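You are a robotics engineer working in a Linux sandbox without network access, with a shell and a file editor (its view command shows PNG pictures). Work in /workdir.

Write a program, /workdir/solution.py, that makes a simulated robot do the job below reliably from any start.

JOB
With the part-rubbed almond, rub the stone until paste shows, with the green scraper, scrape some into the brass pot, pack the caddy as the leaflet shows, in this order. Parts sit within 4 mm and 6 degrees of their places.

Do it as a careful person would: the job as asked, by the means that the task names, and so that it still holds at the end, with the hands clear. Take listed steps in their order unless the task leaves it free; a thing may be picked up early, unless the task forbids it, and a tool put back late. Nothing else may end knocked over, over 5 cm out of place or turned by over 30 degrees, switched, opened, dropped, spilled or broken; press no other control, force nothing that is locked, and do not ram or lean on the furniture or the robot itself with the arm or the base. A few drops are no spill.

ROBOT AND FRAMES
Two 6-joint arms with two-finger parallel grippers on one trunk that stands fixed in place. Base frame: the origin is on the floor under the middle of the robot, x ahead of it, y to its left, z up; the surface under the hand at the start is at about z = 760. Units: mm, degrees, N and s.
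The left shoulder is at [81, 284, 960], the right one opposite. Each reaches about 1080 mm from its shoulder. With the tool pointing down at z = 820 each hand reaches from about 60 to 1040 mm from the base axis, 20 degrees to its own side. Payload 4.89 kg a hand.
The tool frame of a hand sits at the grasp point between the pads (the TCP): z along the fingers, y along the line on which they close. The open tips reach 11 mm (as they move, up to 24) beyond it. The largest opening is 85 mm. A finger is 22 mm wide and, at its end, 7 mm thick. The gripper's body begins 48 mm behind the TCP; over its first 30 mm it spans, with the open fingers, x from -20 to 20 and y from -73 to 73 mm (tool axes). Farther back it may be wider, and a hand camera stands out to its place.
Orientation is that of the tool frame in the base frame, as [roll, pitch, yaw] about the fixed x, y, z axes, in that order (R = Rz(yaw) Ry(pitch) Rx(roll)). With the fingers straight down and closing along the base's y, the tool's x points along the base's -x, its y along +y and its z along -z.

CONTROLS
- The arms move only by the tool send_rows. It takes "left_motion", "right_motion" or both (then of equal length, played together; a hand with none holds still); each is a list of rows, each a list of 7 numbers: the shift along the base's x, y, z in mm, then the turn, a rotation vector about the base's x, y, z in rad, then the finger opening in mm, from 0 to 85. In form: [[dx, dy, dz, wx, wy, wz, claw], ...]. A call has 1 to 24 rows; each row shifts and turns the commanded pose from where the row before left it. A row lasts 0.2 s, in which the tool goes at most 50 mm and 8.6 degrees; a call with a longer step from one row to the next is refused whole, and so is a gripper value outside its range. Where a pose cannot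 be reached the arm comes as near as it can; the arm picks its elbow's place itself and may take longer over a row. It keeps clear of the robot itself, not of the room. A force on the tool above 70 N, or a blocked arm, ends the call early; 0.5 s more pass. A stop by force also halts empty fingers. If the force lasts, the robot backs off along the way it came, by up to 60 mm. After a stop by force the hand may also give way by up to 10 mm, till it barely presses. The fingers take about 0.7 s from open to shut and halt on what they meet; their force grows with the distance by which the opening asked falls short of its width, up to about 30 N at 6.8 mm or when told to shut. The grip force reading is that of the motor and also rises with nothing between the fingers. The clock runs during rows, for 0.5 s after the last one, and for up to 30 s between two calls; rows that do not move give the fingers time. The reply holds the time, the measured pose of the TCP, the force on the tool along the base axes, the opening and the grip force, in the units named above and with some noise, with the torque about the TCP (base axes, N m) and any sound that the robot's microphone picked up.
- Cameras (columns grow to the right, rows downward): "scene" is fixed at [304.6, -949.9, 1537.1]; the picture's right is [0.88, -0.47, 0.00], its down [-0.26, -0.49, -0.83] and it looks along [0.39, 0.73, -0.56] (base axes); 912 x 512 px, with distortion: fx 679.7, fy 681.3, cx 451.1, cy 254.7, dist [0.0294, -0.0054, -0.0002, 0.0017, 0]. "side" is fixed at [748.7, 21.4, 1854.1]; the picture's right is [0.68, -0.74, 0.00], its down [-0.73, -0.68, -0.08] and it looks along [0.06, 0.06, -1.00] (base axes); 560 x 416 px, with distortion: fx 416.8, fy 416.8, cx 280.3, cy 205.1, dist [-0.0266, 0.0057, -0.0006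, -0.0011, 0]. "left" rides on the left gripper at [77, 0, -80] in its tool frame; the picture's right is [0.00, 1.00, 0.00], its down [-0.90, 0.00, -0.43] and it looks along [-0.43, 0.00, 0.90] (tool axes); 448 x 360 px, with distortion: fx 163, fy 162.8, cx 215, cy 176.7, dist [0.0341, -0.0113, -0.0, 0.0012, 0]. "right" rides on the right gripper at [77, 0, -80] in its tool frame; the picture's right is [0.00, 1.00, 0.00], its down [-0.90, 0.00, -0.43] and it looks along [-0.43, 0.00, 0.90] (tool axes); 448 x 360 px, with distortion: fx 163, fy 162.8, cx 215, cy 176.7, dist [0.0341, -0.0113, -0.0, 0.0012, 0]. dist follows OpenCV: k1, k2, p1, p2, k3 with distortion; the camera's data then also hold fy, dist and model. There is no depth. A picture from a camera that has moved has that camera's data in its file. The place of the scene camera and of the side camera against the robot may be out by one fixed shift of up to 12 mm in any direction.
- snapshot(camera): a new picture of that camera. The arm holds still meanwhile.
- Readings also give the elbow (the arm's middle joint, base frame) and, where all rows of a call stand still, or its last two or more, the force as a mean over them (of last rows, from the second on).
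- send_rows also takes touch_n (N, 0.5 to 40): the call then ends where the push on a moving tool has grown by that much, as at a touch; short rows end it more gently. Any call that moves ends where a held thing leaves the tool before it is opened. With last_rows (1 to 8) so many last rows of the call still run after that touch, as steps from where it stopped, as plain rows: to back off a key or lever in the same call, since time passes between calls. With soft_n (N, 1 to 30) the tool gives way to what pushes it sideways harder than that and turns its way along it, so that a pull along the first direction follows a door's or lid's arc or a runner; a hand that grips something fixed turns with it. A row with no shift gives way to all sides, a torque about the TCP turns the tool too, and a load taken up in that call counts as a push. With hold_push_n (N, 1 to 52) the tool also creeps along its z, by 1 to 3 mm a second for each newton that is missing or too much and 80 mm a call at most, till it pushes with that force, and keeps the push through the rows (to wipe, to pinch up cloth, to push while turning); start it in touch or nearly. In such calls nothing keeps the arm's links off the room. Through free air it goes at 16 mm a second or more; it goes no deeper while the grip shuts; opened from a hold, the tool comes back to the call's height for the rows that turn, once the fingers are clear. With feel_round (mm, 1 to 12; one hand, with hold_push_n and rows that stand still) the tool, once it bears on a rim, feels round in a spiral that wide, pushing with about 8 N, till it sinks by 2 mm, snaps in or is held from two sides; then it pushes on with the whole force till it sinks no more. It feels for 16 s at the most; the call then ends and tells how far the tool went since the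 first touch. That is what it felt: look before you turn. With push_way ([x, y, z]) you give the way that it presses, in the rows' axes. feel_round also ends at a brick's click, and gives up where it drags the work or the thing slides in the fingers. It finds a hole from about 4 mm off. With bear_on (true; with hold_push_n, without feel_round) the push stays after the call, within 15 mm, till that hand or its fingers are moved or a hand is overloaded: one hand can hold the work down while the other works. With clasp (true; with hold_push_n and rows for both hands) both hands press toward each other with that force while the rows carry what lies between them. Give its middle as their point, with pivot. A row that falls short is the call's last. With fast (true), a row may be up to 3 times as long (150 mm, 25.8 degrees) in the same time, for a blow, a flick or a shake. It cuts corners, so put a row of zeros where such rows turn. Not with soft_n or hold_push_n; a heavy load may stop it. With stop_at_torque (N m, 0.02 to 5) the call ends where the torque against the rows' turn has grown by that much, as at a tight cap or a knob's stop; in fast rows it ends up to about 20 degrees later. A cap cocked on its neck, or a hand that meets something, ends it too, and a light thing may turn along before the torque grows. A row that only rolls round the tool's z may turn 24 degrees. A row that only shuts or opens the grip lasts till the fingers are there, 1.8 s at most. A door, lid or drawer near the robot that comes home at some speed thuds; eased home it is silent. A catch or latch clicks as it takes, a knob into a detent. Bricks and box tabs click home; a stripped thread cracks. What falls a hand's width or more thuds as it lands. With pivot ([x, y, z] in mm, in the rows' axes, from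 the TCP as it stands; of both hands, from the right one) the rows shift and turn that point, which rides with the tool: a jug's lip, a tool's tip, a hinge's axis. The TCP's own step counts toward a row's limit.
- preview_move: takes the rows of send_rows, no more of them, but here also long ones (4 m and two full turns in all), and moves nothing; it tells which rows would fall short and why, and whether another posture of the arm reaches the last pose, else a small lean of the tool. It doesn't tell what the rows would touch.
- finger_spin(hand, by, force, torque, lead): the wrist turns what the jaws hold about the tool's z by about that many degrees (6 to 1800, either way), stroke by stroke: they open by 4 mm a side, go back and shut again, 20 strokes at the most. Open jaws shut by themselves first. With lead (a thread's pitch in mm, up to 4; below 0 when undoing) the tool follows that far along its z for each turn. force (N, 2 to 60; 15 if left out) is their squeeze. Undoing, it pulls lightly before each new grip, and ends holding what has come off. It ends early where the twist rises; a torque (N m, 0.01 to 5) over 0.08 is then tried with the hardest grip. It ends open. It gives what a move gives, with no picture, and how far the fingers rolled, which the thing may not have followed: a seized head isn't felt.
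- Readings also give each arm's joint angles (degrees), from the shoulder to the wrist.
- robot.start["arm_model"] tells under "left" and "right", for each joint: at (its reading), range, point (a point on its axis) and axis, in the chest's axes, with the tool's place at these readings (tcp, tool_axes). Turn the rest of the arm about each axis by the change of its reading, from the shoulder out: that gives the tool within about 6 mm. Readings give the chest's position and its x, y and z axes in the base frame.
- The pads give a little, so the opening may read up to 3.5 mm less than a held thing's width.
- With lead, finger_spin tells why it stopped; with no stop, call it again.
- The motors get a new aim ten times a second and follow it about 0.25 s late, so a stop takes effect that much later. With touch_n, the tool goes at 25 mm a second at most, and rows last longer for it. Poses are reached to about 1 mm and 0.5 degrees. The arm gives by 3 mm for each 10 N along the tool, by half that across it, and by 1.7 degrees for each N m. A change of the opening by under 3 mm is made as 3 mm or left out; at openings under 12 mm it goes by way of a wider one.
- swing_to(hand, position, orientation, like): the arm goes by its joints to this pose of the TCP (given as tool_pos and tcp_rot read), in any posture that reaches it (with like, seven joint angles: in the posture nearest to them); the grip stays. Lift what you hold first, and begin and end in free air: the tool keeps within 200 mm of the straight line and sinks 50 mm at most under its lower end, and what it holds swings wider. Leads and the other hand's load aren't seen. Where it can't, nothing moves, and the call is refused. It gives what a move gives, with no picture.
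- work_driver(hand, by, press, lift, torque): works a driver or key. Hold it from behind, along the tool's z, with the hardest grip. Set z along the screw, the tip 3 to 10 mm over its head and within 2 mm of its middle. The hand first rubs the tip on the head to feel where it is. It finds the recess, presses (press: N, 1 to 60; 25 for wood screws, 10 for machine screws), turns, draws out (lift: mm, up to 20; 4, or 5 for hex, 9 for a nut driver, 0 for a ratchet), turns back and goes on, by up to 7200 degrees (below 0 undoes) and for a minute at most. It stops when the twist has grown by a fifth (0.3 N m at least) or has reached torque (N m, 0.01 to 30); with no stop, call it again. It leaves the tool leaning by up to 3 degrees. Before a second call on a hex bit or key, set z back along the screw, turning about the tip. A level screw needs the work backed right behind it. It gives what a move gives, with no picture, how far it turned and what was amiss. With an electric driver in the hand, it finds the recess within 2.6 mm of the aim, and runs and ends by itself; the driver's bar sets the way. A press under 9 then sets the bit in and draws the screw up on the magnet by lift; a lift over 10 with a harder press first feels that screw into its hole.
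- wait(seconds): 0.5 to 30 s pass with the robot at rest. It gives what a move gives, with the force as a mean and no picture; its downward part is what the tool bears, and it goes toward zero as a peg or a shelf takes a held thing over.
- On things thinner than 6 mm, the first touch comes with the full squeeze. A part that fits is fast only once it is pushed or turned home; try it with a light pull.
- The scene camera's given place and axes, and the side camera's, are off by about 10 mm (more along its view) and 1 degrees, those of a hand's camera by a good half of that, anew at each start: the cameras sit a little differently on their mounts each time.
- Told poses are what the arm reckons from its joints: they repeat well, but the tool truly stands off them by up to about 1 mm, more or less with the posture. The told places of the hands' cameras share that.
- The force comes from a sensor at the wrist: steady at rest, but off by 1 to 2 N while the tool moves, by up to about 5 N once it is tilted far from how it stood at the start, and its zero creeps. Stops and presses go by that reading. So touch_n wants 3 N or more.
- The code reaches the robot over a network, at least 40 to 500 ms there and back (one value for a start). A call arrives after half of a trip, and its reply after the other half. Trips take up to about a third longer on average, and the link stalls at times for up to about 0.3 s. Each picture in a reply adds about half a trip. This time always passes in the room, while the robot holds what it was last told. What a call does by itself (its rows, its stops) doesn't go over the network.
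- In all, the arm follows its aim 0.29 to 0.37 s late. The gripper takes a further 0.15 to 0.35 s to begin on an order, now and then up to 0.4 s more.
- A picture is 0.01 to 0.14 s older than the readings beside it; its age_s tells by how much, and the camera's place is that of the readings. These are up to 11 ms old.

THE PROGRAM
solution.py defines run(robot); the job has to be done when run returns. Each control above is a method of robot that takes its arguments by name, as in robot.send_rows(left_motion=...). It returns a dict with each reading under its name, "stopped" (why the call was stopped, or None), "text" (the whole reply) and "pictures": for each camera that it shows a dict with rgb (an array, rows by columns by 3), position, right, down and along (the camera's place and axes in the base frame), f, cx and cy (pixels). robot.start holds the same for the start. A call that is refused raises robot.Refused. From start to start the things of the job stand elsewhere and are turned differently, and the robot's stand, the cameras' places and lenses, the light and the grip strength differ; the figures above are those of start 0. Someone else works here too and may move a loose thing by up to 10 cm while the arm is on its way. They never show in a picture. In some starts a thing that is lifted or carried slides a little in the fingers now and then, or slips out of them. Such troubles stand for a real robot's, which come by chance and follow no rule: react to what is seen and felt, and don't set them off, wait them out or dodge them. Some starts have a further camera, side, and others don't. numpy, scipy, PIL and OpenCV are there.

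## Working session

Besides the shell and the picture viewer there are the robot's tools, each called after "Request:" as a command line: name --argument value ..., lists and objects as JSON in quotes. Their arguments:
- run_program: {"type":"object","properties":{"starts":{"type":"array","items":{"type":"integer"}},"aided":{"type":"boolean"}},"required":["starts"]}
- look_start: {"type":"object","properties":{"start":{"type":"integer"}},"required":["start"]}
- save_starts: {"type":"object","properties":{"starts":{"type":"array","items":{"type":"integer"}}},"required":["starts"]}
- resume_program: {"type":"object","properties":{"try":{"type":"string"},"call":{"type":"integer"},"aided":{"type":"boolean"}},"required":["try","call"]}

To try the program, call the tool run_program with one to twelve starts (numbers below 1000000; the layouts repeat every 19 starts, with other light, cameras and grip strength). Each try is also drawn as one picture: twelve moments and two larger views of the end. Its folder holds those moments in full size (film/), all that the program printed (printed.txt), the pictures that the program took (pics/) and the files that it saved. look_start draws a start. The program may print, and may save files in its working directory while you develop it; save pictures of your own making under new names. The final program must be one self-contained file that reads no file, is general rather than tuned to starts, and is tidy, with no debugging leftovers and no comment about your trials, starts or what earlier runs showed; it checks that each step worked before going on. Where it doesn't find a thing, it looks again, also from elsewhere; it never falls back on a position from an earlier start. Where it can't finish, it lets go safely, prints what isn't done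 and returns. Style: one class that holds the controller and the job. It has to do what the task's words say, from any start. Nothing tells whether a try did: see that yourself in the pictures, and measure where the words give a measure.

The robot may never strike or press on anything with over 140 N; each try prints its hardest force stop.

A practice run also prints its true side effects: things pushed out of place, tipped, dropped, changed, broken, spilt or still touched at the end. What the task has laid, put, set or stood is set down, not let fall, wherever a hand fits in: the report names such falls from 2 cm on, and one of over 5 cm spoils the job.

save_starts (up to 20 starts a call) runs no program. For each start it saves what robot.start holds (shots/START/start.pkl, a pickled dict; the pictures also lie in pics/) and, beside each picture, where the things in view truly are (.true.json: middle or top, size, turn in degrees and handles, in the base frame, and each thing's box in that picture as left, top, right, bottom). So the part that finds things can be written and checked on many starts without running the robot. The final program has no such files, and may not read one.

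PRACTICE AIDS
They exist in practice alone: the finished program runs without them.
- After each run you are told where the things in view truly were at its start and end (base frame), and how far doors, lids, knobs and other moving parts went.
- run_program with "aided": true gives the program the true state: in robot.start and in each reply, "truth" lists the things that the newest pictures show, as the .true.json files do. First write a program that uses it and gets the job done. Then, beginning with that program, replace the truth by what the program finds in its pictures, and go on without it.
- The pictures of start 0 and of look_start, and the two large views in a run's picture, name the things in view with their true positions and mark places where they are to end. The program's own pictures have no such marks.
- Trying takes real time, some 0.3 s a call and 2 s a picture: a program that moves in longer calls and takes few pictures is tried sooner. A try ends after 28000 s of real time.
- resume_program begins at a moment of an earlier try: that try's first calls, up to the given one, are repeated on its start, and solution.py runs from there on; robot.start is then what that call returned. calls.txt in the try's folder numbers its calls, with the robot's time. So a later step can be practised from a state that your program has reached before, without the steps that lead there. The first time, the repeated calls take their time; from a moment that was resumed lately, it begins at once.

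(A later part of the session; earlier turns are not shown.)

View /workdir/tmp/m.png

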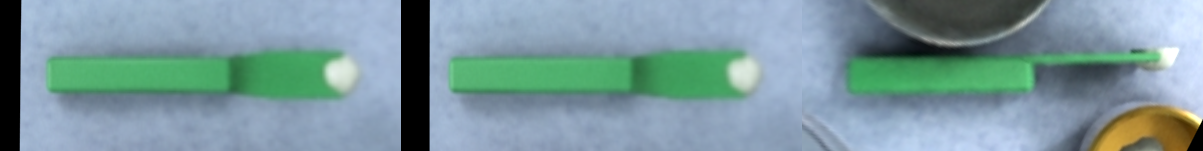

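```bash
cd /workdir && wc -l src/*.py && cat mk.sh && cat src/a_base.py
```

```text
  535 src/a_base.py
  133 src/b_plan.py
  690 src/c_job.py
   92 src/z_dbg.py
    1 src/z_plan.py
 1451 total
cd /workdir; cat src/a_base.py src/b_plan.py src/c_job.py "$@" > solution.py; python3 -m py_compile solution.py
"""Rubs the almond to paste on the stone, scrapes paste into the pot and packs the caddy.

Poses are 4 x 4 matrices in the base frame; lengths are in mm, angles in degrees.
A thing's own frame lies in the middle of its underside, with x along its length.
"""
from itertools import product
from types import SimpleNamespace

import cv2
import numpy as np
from scipy import ndimage
from scipy.optimize import least_squares
from scipy.spatial.distance import cdist
from scipy.spatial.transform import Rotation

TABLE_Z, BOARD_Z, WALL_Z, STONE_Z, POT_FLOOR_Z = 760.0, 770.0, 776.0, 775.2, 764.0
SIDE = {"left": 1, "right": -1}
OTHER = {"left": "right", "right": "left"}
CAMERA = np.array([77.0, 0.0, -80.0])


# ------------------------------------------------------------------ geometry

def turn(axis, angle):
    return Rotation.from_euler(axis, angle, degrees=True).as_matrix()


def frame(axes, origin):
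    pose = np.eye(4)
    pose[:3, :3], pose[:3, 3] = axes, origin
    return pose


def level(xy, z, yaw=0.0):
    return frame(turn("z", yaw), [xy[0], xy[1], z])


def moved(pose, shift):
    return frame(pose[:3, :3], pose[:3, 3] + shift)


def raised(pose, height):
    return moved(pose, [0.0, 0.0, height])


def apply(pose, points):
    return np.asarray(points, float) @ pose[:3, :3].T + pose[:3, 3]


def way(angle):
    return np.array([np.cos(np.radians(angle)), np.sin(np.radians(angle)), 0.0])


def bearing(vector):
    return np.degrees(np.arctan2(vector[1], vector[0]))


def wrap(angle, period=360.0):
    return (angle + period / 2) % period - period / 2


def apart(a, b):
    """Horizontal distance between two poses."""
    return np.linalg.norm(a[:2, 3] - b[:2, 3])


# ------------------------------------------------------------------ arm and hand

def tool_pose(point, heading, lean=0.0, at=(0.0, 0.0, 0.0)):
    """The pose that puts the tool's point `at` on `point`. The camera faces along `heading`,
    and the fingers point down and by `lean` toward `heading`."""
    axes = turn("z", heading) @ np.diag([-1.0, 1.0, -1.0]) @ turn("y", -lean)
    return frame(axes, np.asarray(point, float) - axes @ at)


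def tip_length(gap):
    """How far the fingertips reach beyond the TCP at this opening."""
    return np.sqrt(57.5 ** 2 - (gap / 2 - 5.5) ** 2) - 33.2


def shoulder(hand):
    return np.array([60.0, 420.0 * SIDE[hand], 960.0])


def outward(hand, point):
    return bearing(np.asarray(point)[:2] - shoulder(hand)[:2])


def arm_plane(hand, pose):
    """Bearing of the arm's upright plane, the direction of the wrist link and its inner end."""
    wrist = pose[:3, 3] - 242.0 * pose[:3, 2] - shoulder(hand)
    plane = bearing(wrist) + SIDE[hand] * np.degrees(np.arcsin(127.0 / max(np.hypot(*wrist[:2]), 127.0)))
    link = np.cross(pose[:3, 2], way(plane + 90))
    link /= np.linalg.norm(link)
    return plane, link, wrist - 100.0 * link + 127.0 * SIDE[hand] * way(plane + 90)


def reaches(hand, *poses):
    for pose in poses:
        _, link, inner = arm_plane(hand, pose)
        if not 280 < np.linalg.norm(inner) < 811 or link @ pose[:3, 0] > np.cos(np.radians(14)):
            return False
    return True


def heading_and_tilt(hand, pose):
    """The heading is counted so that the way between two of them never crosses the wrist's stop."""
    axis = np.cross([0.0, 0.0, -1.0], pose[:3, 2])
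    tilt = axis / max(np.linalg.norm(axis), 1e-9) * np.arctan2(np.linalg.norm(axis), -pose[2, 2])
    upright = Rotation.from_rotvec(-tilt).as_matrix()
    middle = bearing(upright @ arm_plane(hand, pose)[1])
    return middle + wrap(bearing(upright @ -pose[:3, 0]) - middle), tilt


def path_steps(hand, poses, pace):
    """Shifts and turns of at most `pace` mm and 8 degrees that lead through the poses."""
    steps = []
    for start, goal in zip(poses, poses[1:]):
        (heading0, tilt0), (heading1, tilt1) = heading_and_tilt(hand, start), heading_and_tilt(hand, goal)
        shift = goal[:3, 3] - start[:3, 3]
        angle = abs(heading1 - heading0) + np.degrees(np.linalg.norm(tilt1 - tilt0))
        count = int(max(np.linalg.norm(shift) / pace, angle / 8)) + 1
        turns = [Rotation.from_rotvec(tilt0 + (tilt1 - tilt0) * t)
                 * Rotation.from_euler("z", heading0 + (heading1 - heading0) * t, degrees=True)
                 for t in np.linspace(0, 1, count + 1)]
        steps += [np.r_[shift / count, (after * before.inv()).as_rotvec()] for before, after in zip(turns, turns[1:])]
    return steps


def hand_balls(poses, gap):
    """Balls (x, y, z, radius) that cover a nearly shut hand, its camera and its wrist at these poses."""
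    finger = [(6, 4, 19, 5.5), (6, 5, 9, 6.5), (6, 9, -2, 8), (6, 17, -15, 8), (6, 25, -26, 8), (13, 8, -20, 8),
              (13, 8, -35, 8), (2, 34, -39, 9), (2, 43, -52, 9), (5, 51, -66, 9), (2, 18, -68, 21)]
    balls = [(ahead * x, side * (gap / 2 + y), z, r) for x, y, z, r in finger for side in (-1, 1) for ahead in (-1, 1)]
    balls += [(-45, y, z, 15) for y in (-9, 9) for z in (-96, -110)]
    balls += [(0, 0, -120, 42), (0, 0, -155, 42), (0, 0, -195, 45), (0, 0, -245, 60), (84, 0, -102, 27)]
    balls = np.array(balls, float)
    return np.vstack([np.c_[apply(pose, balls[:, :3]), balls[:, 3]] for pose in poses])


def clearance(one, other):
    return (cdist(one[:, :3], other[:, :3]) - one[:, 3:] - other[:, 3]).min()


# ------------------------------------------------------------------ the things

def prism(stations, bottom, top):
    """Corners of an upright prism; stations are (x, half width)."""
    return np.array([(x, side * y, z) for x, y in stations for side in (-1, 1) for z in (bottom, top)], float)


def disc(radius, bottom, top):
    return np.array([radius * way(a) + [0, 0, z] for a in range(0, 360, 8) for z in (bottom, top)])


def spindle(stations, middle, squash=1.0, boxy=1.0):
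    """Points on a rounded body along x; stations are (x, half width)."""
    ring = np.array([way(a)[:2] for a in range(0, 360, 15)])
    ring = np.sign(ring) * np.abs(ring) ** boxy
    return np.array([(x, r * c, max(middle + squash * r * s, 0.0)) for x, r in stations for c, s in ring])


def oval(length, width):
    angles = np.radians(np.arange(0, 181, 12))
    return list(zip(length / 2 * np.cos(angles), width / 2 * np.sin(angles)))


def kind(hue, solids, period, pace=15, **more):
    """hue: log(R/G) and log(G/B) against the table's; period: the turn after which it looks the same;
    pace: how far it is carried in one row."""
    points = np.vstack(solids)
    return SimpleNamespace(hue=np.array(hue), solids=solids, period=period, height=points[:, 2].max(),
                           radius=np.hypot(points[:, 0], points[:, 1]).max(), pace=pace, **more)


# In the leaflet's order. sure: the share of its outline that must be seen to know it, lying free or fallen;
# width: between the pads; shut: the opening asked, wider for what is brittle;
# hold: where along its length it is gripped; tips: the fingertips' height on it;
# slot: its place in the caddy's frame; wall: how far it sinks into that place.
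PARTS = {
    "pot": kind((0.36, 1.2), [np.vstack([disc(25.5, 23, 25), disc(21, 0, 1)])], 0,
                sure=(0.5, 0.3), width=52, shut=46, hold=0, tips=12.5, slot=(108, 12, 10), wall=9),
    "lid": kind((0.31, 1.05), [disc(26.4, 4.5, 6), disc(7, 6, 26)], 0,
                sure=(0.65, 0.45), width=14, shut=0, hold=0, tips=14, slot=(108, 12, 30), wall=6),
    "nutmeg": kind((0.35, 0.43), [spindle(oval(25.5, 19.5), 8, 0.93)], 180,
                   sure=(0.8, 0.72), width=19.5, shut=16.8, hold=0, tips=3.8, slot=(40, 28, 10), wall=4, pace=8),
    "turmeric": kind((0.38, 0.95), [spindle([(-27, 1.5), (-25, 4.6), (-17, 6.8), (14, 6.7), (22, 5.2), (27, 1.8)],
                                            6.5)], 180,
                     sure=(0.65, 0.45), width=14, shut=11.3, hold=0, tips=1.8, slot=(4, -37, 10), wall=6),
    "sandalwood": kind((0.31, 0.58), [spindle([(-42.7, 6.6), (-38, 8), (-24, 9.1), (24, 9.1), (38, 8), (42.7, 6.6)],
                                              8.5, 0.93, 0.5)], 180,
                       sure=(0.65, 0.45), width=18.5, shut=14, hold=0, tips=2, slot=(-96, -37, 10), wall=6),
    "scraper": kind((-0.76, 0.63), [prism([(-60, 6.9), (12, 6.9)], 0, 13.7),
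                                    prism([(12, 7), (28, 10), (60, 10)], 0, 1.5)], 360,
                    sure=(0.65, 0.45), width=14, shut=0, hold=-8, tips=1.8, slot=(-78, 2, 10), wall=6),
    "spatula": kind((0.5, 0.0), [prism([(-63, 5.3), (22, 5.3)], 0, 7.5),
                                 prism([(22, 5.3), (39, 11.5), (57, 11.5), (61, 9.5), (63, 5.5)], 0, 2)], 360,
                    sure=(0.65, 0.45), width=11, shut=6, hold=-8, tips=1.5, slot=(-75, 41, 10), wall=6),
}
ALMOND = kind((0.52, 0.72), [spindle(oval(23.3, 11.4), 3.5, 0.6)], 180)
CADDY = kind((0.44, 0.55), [prism([(-149.3, 59.4), (149.3, 59.4)], 0, 10)], 180)
# The caddy's lettering: middle of the ink, length, and the part that covers it.
LABELS = [((-77.1, 40.8), 56, "spatula"), ((-78.1, 2.0), 56, "scraper"), ((-97.6, -37.7), 47, "sandalwood"),
          ((4.2, -37.4), 53, "turmeric"), ((40.1, 1.9), 43, None), ((107.9, -25.9), 36, None)]
TABLE_HUES = [np.zeros(2)]
WOOD_HUES = [CADDY.hue, 0.72 * CADDY.hue]
STONE_HUES = [np.array([0.12, 0.55]), np.array([0.05, 0.22])]


# ------------------------------------------------------------------ pictures

def hue_of(rgb):
    log = np.log(np.maximum(rgb, 0) + 0.025)
    return np.stack([log[..., 0] - log[..., 1], log[..., 1] - log[..., 2]], axis=-1)


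def make_view(picture, mount):
    """A picture scaled so that the table is (1, 1, 1), with its camera's data."""
    rgb = np.asarray(picture["rgb"], np.float32)
    told = frame(np.transpose([picture[k] for k in ("right", "down", "along")]), picture["position"])
    lens = np.array([[picture["f"], 0, picture["cx"]], [0, picture.get("fy", picture["f"]), picture["cy"]], [0, 0, 1]])
    view = SimpleNamespace(rgb=rgb, told=told, pose=remount(told, mount), lens=lens,
                           dist=np.array(picture.get("dist", np.zeros(5)), float))
    colours = sample(view, grid(level((780, np.clip(told[1, 3], -300, 300)), TABLE_Z), 240, 300, 6)).reshape(-1, 3)
    colours = colours[colours.min(axis=1) > 50]
    hues, middle, table = hue_of(colours / 160), np.array([-0.1, -0.15]), np.array([155.0, 172.0, 200.0])
    for window in (0.16, 0.12, 0.1):
        near = np.linalg.norm(hues - middle, axis=1) < window
        if near.sum() > 20:
            middle, table = np.median(hues[near], axis=0), np.median(colours[near], axis=0)
    view.rgb = (rgb / table).astype(np.float32)
    return view


def remount(told, mount):
    return told @ frame(Rotation.from_rotvec(np.radians(mount[3:])).as_matrix(), mount[:3])


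def grid(pose, half_x, half_y, step):
    x, y = np.meshgrid(step * np.arange(-round(half_x / step), round(half_x / step) + 1),
                       step * np.arange(-round(half_y / step), round(half_y / step) + 1))
    return apply(pose, np.dstack([x, y, np.zeros_like(x)]))


def sample(view, points):
    """The colours seen at a two-dimensional array of points; black outside the picture."""
    local = apply(np.linalg.inv(view.pose), points)
    x, y = (local[..., i] / np.maximum(local[..., 2], 1e-3) for i in (0, 1))
    k1, k2, p1, p2, k3 = view.dist
    r2 = x * x + y * y
    gain = 1 + r2 * (k1 + r2 * (k2 + r2 * k3))
    column = view.lens[0, 0] * (x * gain + 2 * p1 * x * y + p2 * (r2 + 2 * x * x)) + view.lens[0, 2]
    row = view.lens[1, 1] * (y * gain + p1 * (r2 + 2 * y * y) + 2 * p2 * x * y) + view.lens[1, 2]
    column, row = (np.where(r2 < 3.5, v, -9).astype(np.float32) for v in (column, row))
    return cv2.remap(view.rgb, column, row, cv2.INTER_LINEAR)


def along_ray(eye, points, z):
    """Where the rays from the eye through the points meet the height z."""
    return eye + (points - eye) * ((z - eye[2]) / (points[..., 2] - eye[2]))[..., None]


def likeness(rgb, hue):
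    """From 0 to 1: how well colours agree with a hue, which blur may have thinned with the table's."""
    size = np.linalg.norm(hue)
    seen = hue_of(rgb)
    along, across = seen @ hue / size, seen @ [-hue[1], hue[0]] / size
    miss = along - np.clip(along, 0.62 * size, 1.25 * size)
    return np.exp(-0.5 * ((miss / (0.12 * size)) ** 2 + (across / (0.03 + 0.07 * size)) ** 2)).astype(np.float32)


def is_table(rgb):
    return (np.linalg.norm(hue_of(rgb), axis=-1) < 0.13) & (rgb.min(axis=-1) > 0.4)


def spot(view, thing, centre, half_x, half_y, step, count=3):
    """Rough poses, best first, at which a patch of the thing's colour and shape lies round `centre`."""
    points = grid(raised(centre, 0.6 * thing.height), half_x, half_y, step)
    like = likeness(sample(view, points), thing.hue)
    rim = max(2, round(5 / step))
    half = int(thing.radius / step) + rim + 2
    yaws = np.arange(0, thing.period or 1, np.clip(round(90 * step / thing.radius), 3, 15))
    best, best_yaw = np.zeros_like(like), np.zeros_like(like)
    for yaw in yaws:
        shape = np.zeros((2 * half + 1,) * 2, np.uint8)
        for solid in thing.solids:
            corners = (solid @ turn("z", yaw).T)[:, :2] / step + half
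            cv2.fillConvexPoly(shape, cv2.convexHull(np.int32(np.round(corners * 8))), 1, shift=3)
        border = cv2.dilate(shape, cv2.getStructuringElement(cv2.MORPH_ELLIPSE, (2 * rim + 1,) * 2)) - shape
        score = cv2.filter2D(like, -1, np.float32(shape / shape.sum() - border / border.sum()),
                             borderType=cv2.BORDER_CONSTANT)
        best_yaw[score > best] = yaw
        best = np.maximum(best, score)
    found = []
    while len(found) < count and best.max() > 0.22:
        peak = np.unravel_index(best.argmax(), best.shape)
        found.append(level(points[peak], centre[2, 3], bearing(centre[:, 0]) + float(best_yaw[peak])))
        best[np.linalg.norm(points - points[peak], axis=2) < max(thing.radius, 20)] = 0
    return found


def outline(eye, thing, pose):
    """Points on the thing's silhouette, cast onto the level of its middle, and their outward normals."""
    z = pose[2, 3] + thing.height / 2
    hulls = [cv2.convexHull(np.float32(along_ray(eye, apply(pose, solid), z)[:, :2]))[:, 0] for solid in thing.solids]
    points, normals = [], []
    for hull in hulls:
        sides = np.roll(hull, -1, axis=0) - hull
        lengths = np.linalg.norm(sides, axis=1)
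        ends = np.cumsum(lengths)
        for run in np.arange(0.3, ends[-1], thing.radius / 30 + 0.7):
            i = np.searchsorted(ends, run)
            point = hull[i] + sides[i] * (1 - (ends[i] - run) / lengths[i])
            if all(other is hull or cv2.pointPolygonTest(other, tuple(map(float, point)), True) < -1.5
                   for other in hulls):
                points.append([*point, z])
                normals.append([sides[i, 1] / lengths[i], -sides[i, 0] / lengths[i], 0])
    return np.array(points), np.array(normals)


def edge_offsets(view, points, normals, hue, ground, span):
    """How far along each normal the thing's hue gives way to the ground's; NaN where it does not."""
    steps = np.arange(-span - 3, span + 3.01, 0.25)
    rgb = sample(view, points[:, None] + normals[:, None] * steps[:, None])
    share = (hue_of(rgb) - ground) @ (hue - ground) / np.sum((hue - ground) ** 2)
    clipped = ndimage.uniform_filter1d(np.clip(share, 0, 1), 7, axis=1)
    at = 12 + (clipped[:, 6:-18] - clipped[:, 18:-6]).argmax(axis=1)
    lines, window = np.arange(len(points))[:, None], at[:, None] + np.arange(-12, 13)
    share, rgb = share[lines, window], rgb[lines, window]
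    inner, outer = share[:, :6].mean(axis=1), share[:, -6:].mean(axis=1)
    filled = np.clip((share - outer[:, None]) / np.maximum(inner - outer, 0.1)[:, None], 0.15, 0.85)
    offsets = steps[at] + 0.25 * ((filled - 0.5) / 0.7).sum(axis=1)
    clear = (inner - outer > 0.45) & (inner > 0.55) & (rgb[:, -6:].max(axis=2).min(axis=1) > 0.22)
    clear &= np.linalg.norm(hue_of(rgb[:, -4:].mean(axis=1)) - ground, axis=1) < 0.1 + 0.12 * np.linalg.norm(hue)
    return np.where(clear, offsets, np.nan)


def fit(view, thing, pose, grounds=TABLE_HUES, spans=(6, 3, 2)):
    """Refines a pose on the silhouette. Gives the pose, the share of the outline that agrees with it,
    and by how much the silhouette is larger than it should be."""
    for span in spans:
        points, normals = outline(view.pose[:3, 3], thing, pose)
        offsets = np.full(len(points), np.nan)
        for ground in grounds:
            offsets = np.where(np.isnan(offsets), edge_offsets(view, points, normals, thing.hue, ground, span), offsets)
        seen = np.isfinite(offsets)
        if seen.sum() < 8:
            return pose, 0.0, 0.0
        arms, normals, offsets = points[seen] - pose[:3, 3], normals[seen], offsets[seen]
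        axes = turn("z", bearing(pose[:, 0]))
        slopes = np.c_[normals @ axes[:, :2], np.cross(arms, normals)[:, 2] / thing.radius, np.ones(len(arms))]
        stiffness = np.diag([0.02, 0.02, 0.02 if thing.period else 1e6, 0.02])
        weights = np.ones(len(arms))
        for scale in (2.0, 1.5, 1.0, 0.7, 0.5, 0.5):
            weighted = slopes.T * weights
            change = np.linalg.solve(weighted @ slopes + stiffness, weighted @ offsets)
            misses = offsets - slopes @ change
            weights = 1 / (1 + (misses / scale) ** 2)
        pose = frame(turn("z", np.degrees(change[2] / thing.radius)) @ pose[:3, :3],
                     pose[:3, 3] + axes[:, :2] @ change[:2])
    return pose, np.sum(np.abs(misses) < 1.0) / len(seen), change[3]


def fits(view, thing, centre, half, grounds, lifts=(0,)):
    """What `fit` gives for each patch within `half` of `centre`, best first."""
    patches = spot(view, thing, centre, half + thing.radius, half + thing.radius, 1 if thing.radius < 20 else 2)
    found = [fit(view, thing, rough @ level((0, 0), lift, flip), grounds)
             for rough, flip, lift in product(patches, (0, 180) if thing.period == 360 else (0,), lifts)]
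    return sorted(found, key=lambda each: -each[1])


def measure(view, thing, centre, half, grounds=TABLE_HUES, least=0.55):
    """The pose of the thing within `half` of `centre` in a near picture, or None."""
    return next((pose for pose, agrees, larger in fits(view, thing, centre, half, grounds)
                 if agrees > least and -1.3 < larger < 1.1), None)


def measure_fallen(view, part, centre, taken):
    """The pose of a part that may lie or lean on something, but not at a place that is taken; or None."""
    smallest = -1.3 if part.period else -2.2    # a round part that leans looks smaller
    for pose, agrees, larger in fits(view, part, centre, 90, TABLE_HUES + WOOD_HUES + STONE_HUES, (0, 6)):
        if agrees > part.sure[1] and smallest < larger < 1.1 and all(apart(pose, place) > 12 for place in taken):
            return pose
    return None


def find_labels(view, caddy, covered=(), margin=3.5):
    """The caddy's labels that are wholly in view: their number and their direction in the camera's frame."""
    found = []
    for number, (middle, length, cover) in enumerate(LABELS):
        place, whole = caddy @ level(middle, BOARD_Z - TABLE_Z), cover not in covered
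        for extra in (margin, margin, margin, 3.5, 3.5):
            points = grid(place, length / 2 + extra, 4.5 + extra, 0.5)
            rgb = sample(view, points) + 0.01
            wood = (rgb[..., 0] > 1.28 * rgb[..., 2]) & (rgb[..., 0] > 1.05 * rgb[..., 1])
            pale = rgb[..., 2] / rgb[..., 0]
            ink = np.clip(pale - np.percentile(pale, 30) - 0.025, 0, None) * wood
            whole = whole and ink.mean() > 0.01
            if whole:
                place = frame(place[:3, :3], np.tensordot(ink, points, 2) / ink.sum())
        if whole and wood.mean() > 0.99 and ink.mean() > 0.03:
            found.append((number, apply(np.linalg.inv(view.pose), place[:3, 3])))
    return found


def label_misses(camera, labels, caddy):
    """Weighted misses of seen labels from their places; along a word its middle is less sure."""
    misses = []
    for number, ray in labels:
        seen = apply(np.linalg.inv(caddy), along_ray(camera[:3, 3], apply(camera, ray), BOARD_Z))
        misses += list((seen[:2] - LABELS[number][0]) / [1.5 if LABELS[number][2] == "turmeric" else 0.6, 0.25])
    return misses


def find_caddy(view, centre, half_x, half_y, covered=()):
    """The caddy's pose from its outline, turned so that its lettering fits; None if it is not in view."""
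    for rough in spot(view, CADDY, centre, half_x, half_y, 5):
        pose, agrees, _ = fit(view, CADDY, rough, spans=(12, 8, 8))
        ink = []
        for turned in (pose, pose @ level((0, 0), 0, 180)):
            patches = [sample(view, grid(turned @ level(middle, 10), length / 2, 7, 1)) + 0.01
                       for middle, length, cover in LABELS if cover not in covered]
            pale = np.concatenate([(rgb[..., 2] / rgb[..., 0]).ravel() for rgb in patches])
            ink.append((np.mean(np.clip(pale - 0.38, 0, 0.2) * (pale < 0.72)), turned))
        if agrees > 0.15 and max(ink[0][0], ink[1][0]) > 0.012:
            return max(ink, key=lambda pair: pair[0])[1]
    return None


def refine_caddy(view, caddy, covered):
    """The caddy's exact pose from its outline and lettering in a near picture, or None if it is not there."""
    edged, agrees, _ = fit(view, CADDY, caddy, spans=(8, 3, 2))
    labels = find_labels(view, edged, covered, 7)
    if agrees < 0.2 or not labels:
        return None

    def misses(change):
        return np.r_[label_misses(view.pose, labels, edged @ level(change[:2], 0, change[2])),
                     change / [2.0, 0.6, 0.15]]

    solved = least_squares(misses, np.zeros(3), loss="soft_l1")
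    return edged @ level(solved.x[:2], 0, solved.x[2]) if np.median(np.abs(solved.fun)) < 2 else None


def stone_like(rgb):
    hue = hue_of(rgb)
    return (hue[..., 1] > 0.11) & (hue[..., 0] > -0.08) & (rgb[..., 1] > 0.42)


def find_stone(view, centre, half_x, half_y):
    """The middle of the pale stone with its olive patch in the dark plate, or None."""
    step = 3
    points = grid(level(centre[:2, 3], STONE_Z), half_x, half_y, step)
    rgb = sample(view, points)
    hue = hue_of(rgb)
    olive = (hue[..., 1] > 0.32) & (hue[..., 1] < 0.8) & (np.abs(hue[..., 0] - 0.13) < 0.09)
    dark = (rgb[..., 1] > 0) & (rgb[..., 1] < 0.55) & (np.linalg.norm(hue, axis=2) < 0.35)
    radius = np.linalg.norm(grid(np.eye(4), 90, 90, step), axis=2)
    shares = [cv2.filter2D(np.float32(mask), -1, np.float32(zone / zone.sum()), borderType=cv2.BORDER_CONSTANT)
              for mask, zone in ((stone_like(rgb) | olive, radius < 54), (dark, (radius > 66) & (radius < 82)),
                                 (olive, radius < 54))]
    score = shares[0] * shares[1] * np.clip(shares[2] / 0.12, 0, 1)
    if score.max() < 0.3:
        return None
    return level(points[np.unravel_index(score.argmax(), score.shape)], STONE_Z)


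def refine_stone(view, stone):
    """The stone's exact middle, and the points of its edge that are in view, counted from that middle."""
    rays, runs = np.array([way(angle) for angle in range(0, 360, 5)]), np.arange(35.0, 80.0)
    middle = stone[:3, 3].copy()
    for _ in range(2):
        rgb = sample(view, middle + rays[:, None] * runs[:, None])
        green = hue_of(rgb)[..., 0] < -0.25
        ends = (~stone_like(rgb) & (hue_of(rgb)[..., 1] < 0.25) | green).argmax(axis=1)
        hidden = green[np.arange(len(rays)), np.minimum(ends + 3, len(runs) - 1)]
        edge = (middle + rays * runs[ends][:, None])[(ends > 0) & ~hidden, :2]
        if len(edge) < 25:
            return None, None
        middle[:2] = least_squares(lambda centre: np.linalg.norm(edge - centre, axis=1) - 60, middle[:2],
                                   loss="cauchy", f_scale=3).x
    return level(middle, STONE_Z), edge - middle[:2]


def free_shifts(view, stone):
    """Shifts toward the robot by which the stone's plate can slide over bare table."""
    points = grid(level(stone[:2, 3], TABLE_Z), 240, 240, 2)
    plate = np.linalg.norm(points - points[120, 120], axis=2) < 108
    bare = ndimage.median_filter(is_table(sample(view, points)) | plate, 3)
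    room, shifts = 2 * ndimage.distance_transform_edt(bare), []
    for angle in range(110, 251, 10):
        runs = np.outer(np.arange(32, 133, 4), way(angle))
        columns, rows, _ = np.int32(120.5 + runs / 2).T
        shifts += list(runs[np.logical_and.accumulate(room[rows, columns] > 93)][::-5])
    return shifts


def room_for_caddy(view, caddy, shift):
    """Whether the table is bare where the caddy would come to stand."""
    points = grid(moved(caddy, shift), 156, 66, 2)
    new = (np.abs(apply(np.linalg.inv(caddy), points))[..., :2] > (166, 68)).any(axis=2)
    return is_table(sample(view, points))[new].mean() > 0.99


def lies_in_hand(view, scraper):
    """Whether the held scraper's handle ends where it should; it does not once the scraper has tipped in the fingers."""
    green = hue_of(sample(view, grid(scraper @ level((-60, 0), 13), 24, 2, 1)))[..., 0] < -0.3
    return 0.1 < green.mean() < 0.85


def paste_on_blade(view, scraper):
    hue = hue_of(sample(view, grid(scraper @ level((53, 0), 2), 4, 7, 1)))
    return np.mean((hue[..., 0] > -0.25) & (hue[..., 1] > 0.1)) > 0.04


def paste_in_pot(view, pot):
    """The width of the grey dab on the pot's floor."""
    points = grid(raised(pot, 5), 16, 16, 0.5)
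    grey = (hue_of(sample(view, points))[..., 1] < 0.55) & (np.linalg.norm(points - points[32, 32], axis=2) < 16)
    return np.sqrt(grey.sum() / np.pi)


def sits(view, name, caddy):
    """Whether a picture from above shows the part in its place in the caddy."""
    part = PARTS[name]
    slot = caddy @ level(part.slot[:2], part.slot[2])
    if name == "nutmeg":    # nearly as brown as the wood, but greyer and more shaded
        body, wood = sample(view, grid(raised(slot, 12), 6, 5, 1)), sample(view, grid(caddy @ level((3, 25), 10), 10, 15, 1))
        shades = sample(view, grid(raised(slot, 12), 8, 12, 1))[..., 0]
        greyer = (hue_of(wood.mean(axis=(0, 1))) - hue_of(body.mean(axis=(0, 1))))[0]
        return greyer > 0.025 and shades.std() > 0.24 * shades.mean()
    if name == "lid" and paste_in_pot(view, raised(slot, -20)) > 8:
        return False
    pose, agrees, _ = fit(view, part, slot, WOOD_HUES, (4, 2))
    return agrees > 0.36 and apart(pose, slot) < 4 and abs(wrap(bearing(pose[:, 0]) - bearing(slot[:, 0]))) < 5
```

```bash
cd /workdir && cat src/b_plan.py
```

```text
# ------------------------------------------------------------------ plans

NEST_GAP = 8.6          # the almond wedges between fingertips this far apart
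HOLD_GAP = 13.0
RUB_FORCE = 4.5
RUB_SWING = 15.0
RUBS, LEAST_RUBS = 40, 10       # of four strokes to and fro each
LEAST_DAB, GOOD_DAB = 10.0, 18.0
FINGERTIP = (11.0, 0.0, 24.3)
BLADE_EDGE = (60.0, 0.0, 0.0)
CADDY_SHIFT = np.array([-42.0, 0.0, 0.0])
WORK_AREA = level((760, -80), TABLE_Z)


def best(options):
    """The rest of the option whose first item is the greatest, or None."""
    return max(options, key=lambda option: option[0])[1:] if options else None


def stretch(hand, poses):
    return max(np.linalg.norm(arm_plane(hand, pose)[2]) for pose in poses)


def plan_grip(name, pose, goal=None, hands=tuple(SIDE), headings=(0, 180)):
    """The hand and grip, as upright and easy as can be, that reach a part and its goal; or None."""
    part, options = PARTS[name], []
    ends = [pose] if goal is None else [pose, goal if part.period else frame(pose[:3, :3], goal[:3, 3])]
    for lean in (0, 8, -8, 16, -16, 24, -24):
        tips = (part.hold, 0, part.tips + 11 * abs(np.sin(np.radians(lean))))
        for hand in hands:
            for heading in headings if part.period else range(0, 360, 15):
                grip = tool_pose(tips, heading, lean, (0, 0, tip_length(part.width)))
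                poses = [raised(end @ grip, height) for end in ends for height in (0, 70)]
                if reaches(hand, *poses):
                    twist = max(abs(heading_and_tilt(hand, each)[0]) for each in poses)
                    options.append((-stretch(hand, poses) - 0.5 * twist - 40 * abs(lean), hand, grip))
    return best(options)


def plan_scraper_grip(pose):
    """The scraper is held with its blade under the camera, by the hand on the pot's side if that reaches it."""
    return plan_grip("scraper", pose, None, ("right",), (180,)) or plan_grip("scraper", pose, None, ("left",), (180,))


def press_pose(stone, edge, place, side):
    """The pose that sets the fingertips on the stone near its edge at the bearing `place`, the hand leaning to `side`."""
    near = edge[np.abs(wrap(bearing(edge.T) - place)) < 15]
    radius = np.linalg.norm(near, axis=1).min() if len(near) > 2 else 50
    return tool_pose(stone[:3, 3] + (min(radius, 59) - 11) * way(place), side + 180, 44, FINGERTIP)


def plan_hold(hand, stone, edge, obstacles):
    """The room that is left, and the pose in which this hand holds the stone down farthest from the obstacles."""
    options = []
    for place in SIDE[hand] * np.arange(70, 191, 10):
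        for side in SIDE[hand] * np.arange(90, 171, 10):
            pose = press_pose(stone, edge, place, side)
            if abs(place - side) <= 30 and reaches(hand, pose, raised(pose, 50)):
                room = clearance(hand_balls([pose], HOLD_GAP), obstacles)
                options.append((room - 0.02 * abs(place - side), room, pose))
    return best(options) or (-np.inf, None)


def waiting_pose(hand, work, hold):
    """A pose beside the hand's work that leaves the other hand room to come down on the stone."""
    holder = hand_balls([raised(hold, height) for height in (0, 30, 60)], HOLD_GAP)
    poses = [moved(work, 95 * way(SIDE[hand] * angle) + [0, 0, 35]) for angle in (120, 100, 80)]
    return max(poses, key=lambda pose: (reaches(hand, pose), min(clearance(holder, hand_balls([pose], 17)), 30)))


def nest_pose(point, heading, lean):
    """The pose in which an almond at this point sits between the fingertips: at their middle, or at their low corners."""
    return tool_pose([point[0], point[1], STONE_Z + 2.5], heading, lean, (np.clip(2 * lean, -12, 12), 0, 24.2))


def plan_rub(stone, edge, almond):
    """Which hand rubs and how, where the almond is left afterwards, and where the other hand holds the stone."""
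    plans = [SimpleNamespace(hand=None, worth=-np.inf)]
    start, across = almond[:3, 3], almond[:3, 1] * np.sign(almond[1, 1])
    central = start + across * ((stone[:3, 3] - start) @ across)
    for hand, flip, (patch, aside) in product(SIDE, (0, 180), ((-7, -36), (-7, 23), (0, -31), (0, 31))):
        plan = SimpleNamespace(hand=hand, heading=bearing(almond[:, 0]) + flip,
                               patch=central + patch * across, aside=central + aside * across)
        points = start, plan.aside, plan.patch - RUB_SWING * across, plan.patch + RUB_SWING * across
        for plan.lean in sorted(range(-24, 25, 3), key=abs):
            poses = [raised(nest_pose(point, plan.heading, plan.lean), height) for point in points for height in (0, 20)]
            if reaches(hand, *poses):
                room, plan.hold = plan_hold(OTHER[hand], stone, edge, hand_balls(poses, NEST_GAP + 2))
                plan.worth = (min(3 * room - 12, room, 10) - 2 * abs(plan.lean) - 0.5 * patch - 0.03 * aside
                              + 0.5 * way(plan.heading)[0] - 0.5 * max(stretch(hand, poses) - 802, 0))
                plans += [plan] if room > -2 else []
                break
    return max(plans, key=lambda plan: plan.worth)


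def plan_scrape(hand, grip, stone, edge, middle, almond, swings):
    """Strokes of the blade that cover the rubbed patch and spare the almond, and where the other hand holds the stone.
    Their direction is one of the swings, which comes first in the answer."""
    body = np.zeros((0, 3)) if almond is None else apply(almond, ALMOND.solids[0][::6])
    options = []
    for swing, slope in product(swings, (32, 38, 44, 50)):
        heading = outward(hand, middle) - SIDE[hand] * swing
        ahead, across = way(heading), way(heading + 90)
        strokes, covered = [], 0
        for lane in (0, -13, 13):
            points = middle + lane * across + np.outer(np.arange(22, -25, -2), ahead)
            poses = [blade_pose(grip, point, heading, slope) for point in points]
            free = [reaches(hand, pose) and np.linalg.norm(point - stone[:3, 3]) < 38
                    and not np.any((np.abs((body - point) @ across) < 12.5) & (np.abs((body - point) @ ahead - 3) < 7))
                    for point, pose in zip(points, poses)]
            for piece, in ndimage.find_objects(ndimage.label(free)[0]):
                if len(poses[piece]) > 6:
                    strokes.append((poses[piece][0], poses[piece][-1]))
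                    covered += len(poses[piece])
        if strokes:
            swept = [moved(first, share * (last - first)[:3, 3] + [0, 0, height])
                     for (first, last), share, height in product(strokes, (0, 0.5, 1), (0, 15))]
            obstacles = np.vstack([hand_balls(swept, 14), np.c_[body, np.full(len(body), -4)]]
                                  + [[*apply(pose @ np.linalg.inv(grip), (55, 0, 0)), 9] for pose in swept])
            room, hold = plan_hold(OTHER[hand], stone, edge, obstacles)
            if room > 0:
                options.append((covered + 4 * min(room, 7) - 0.3 * abs(slope - 38), swing, strokes, hold))
    return best(options)


def blade_pose(grip, point, heading, slope):
    """The pose that sets the blade's edge on a point, the handle rising by `slope` toward `heading`."""
    inside = np.linalg.inv(grip)
    return tool_pose(point, heading, slope - np.degrees(np.arcsin(inside[2, 0])), apply(inside, BLADE_EDGE))
```

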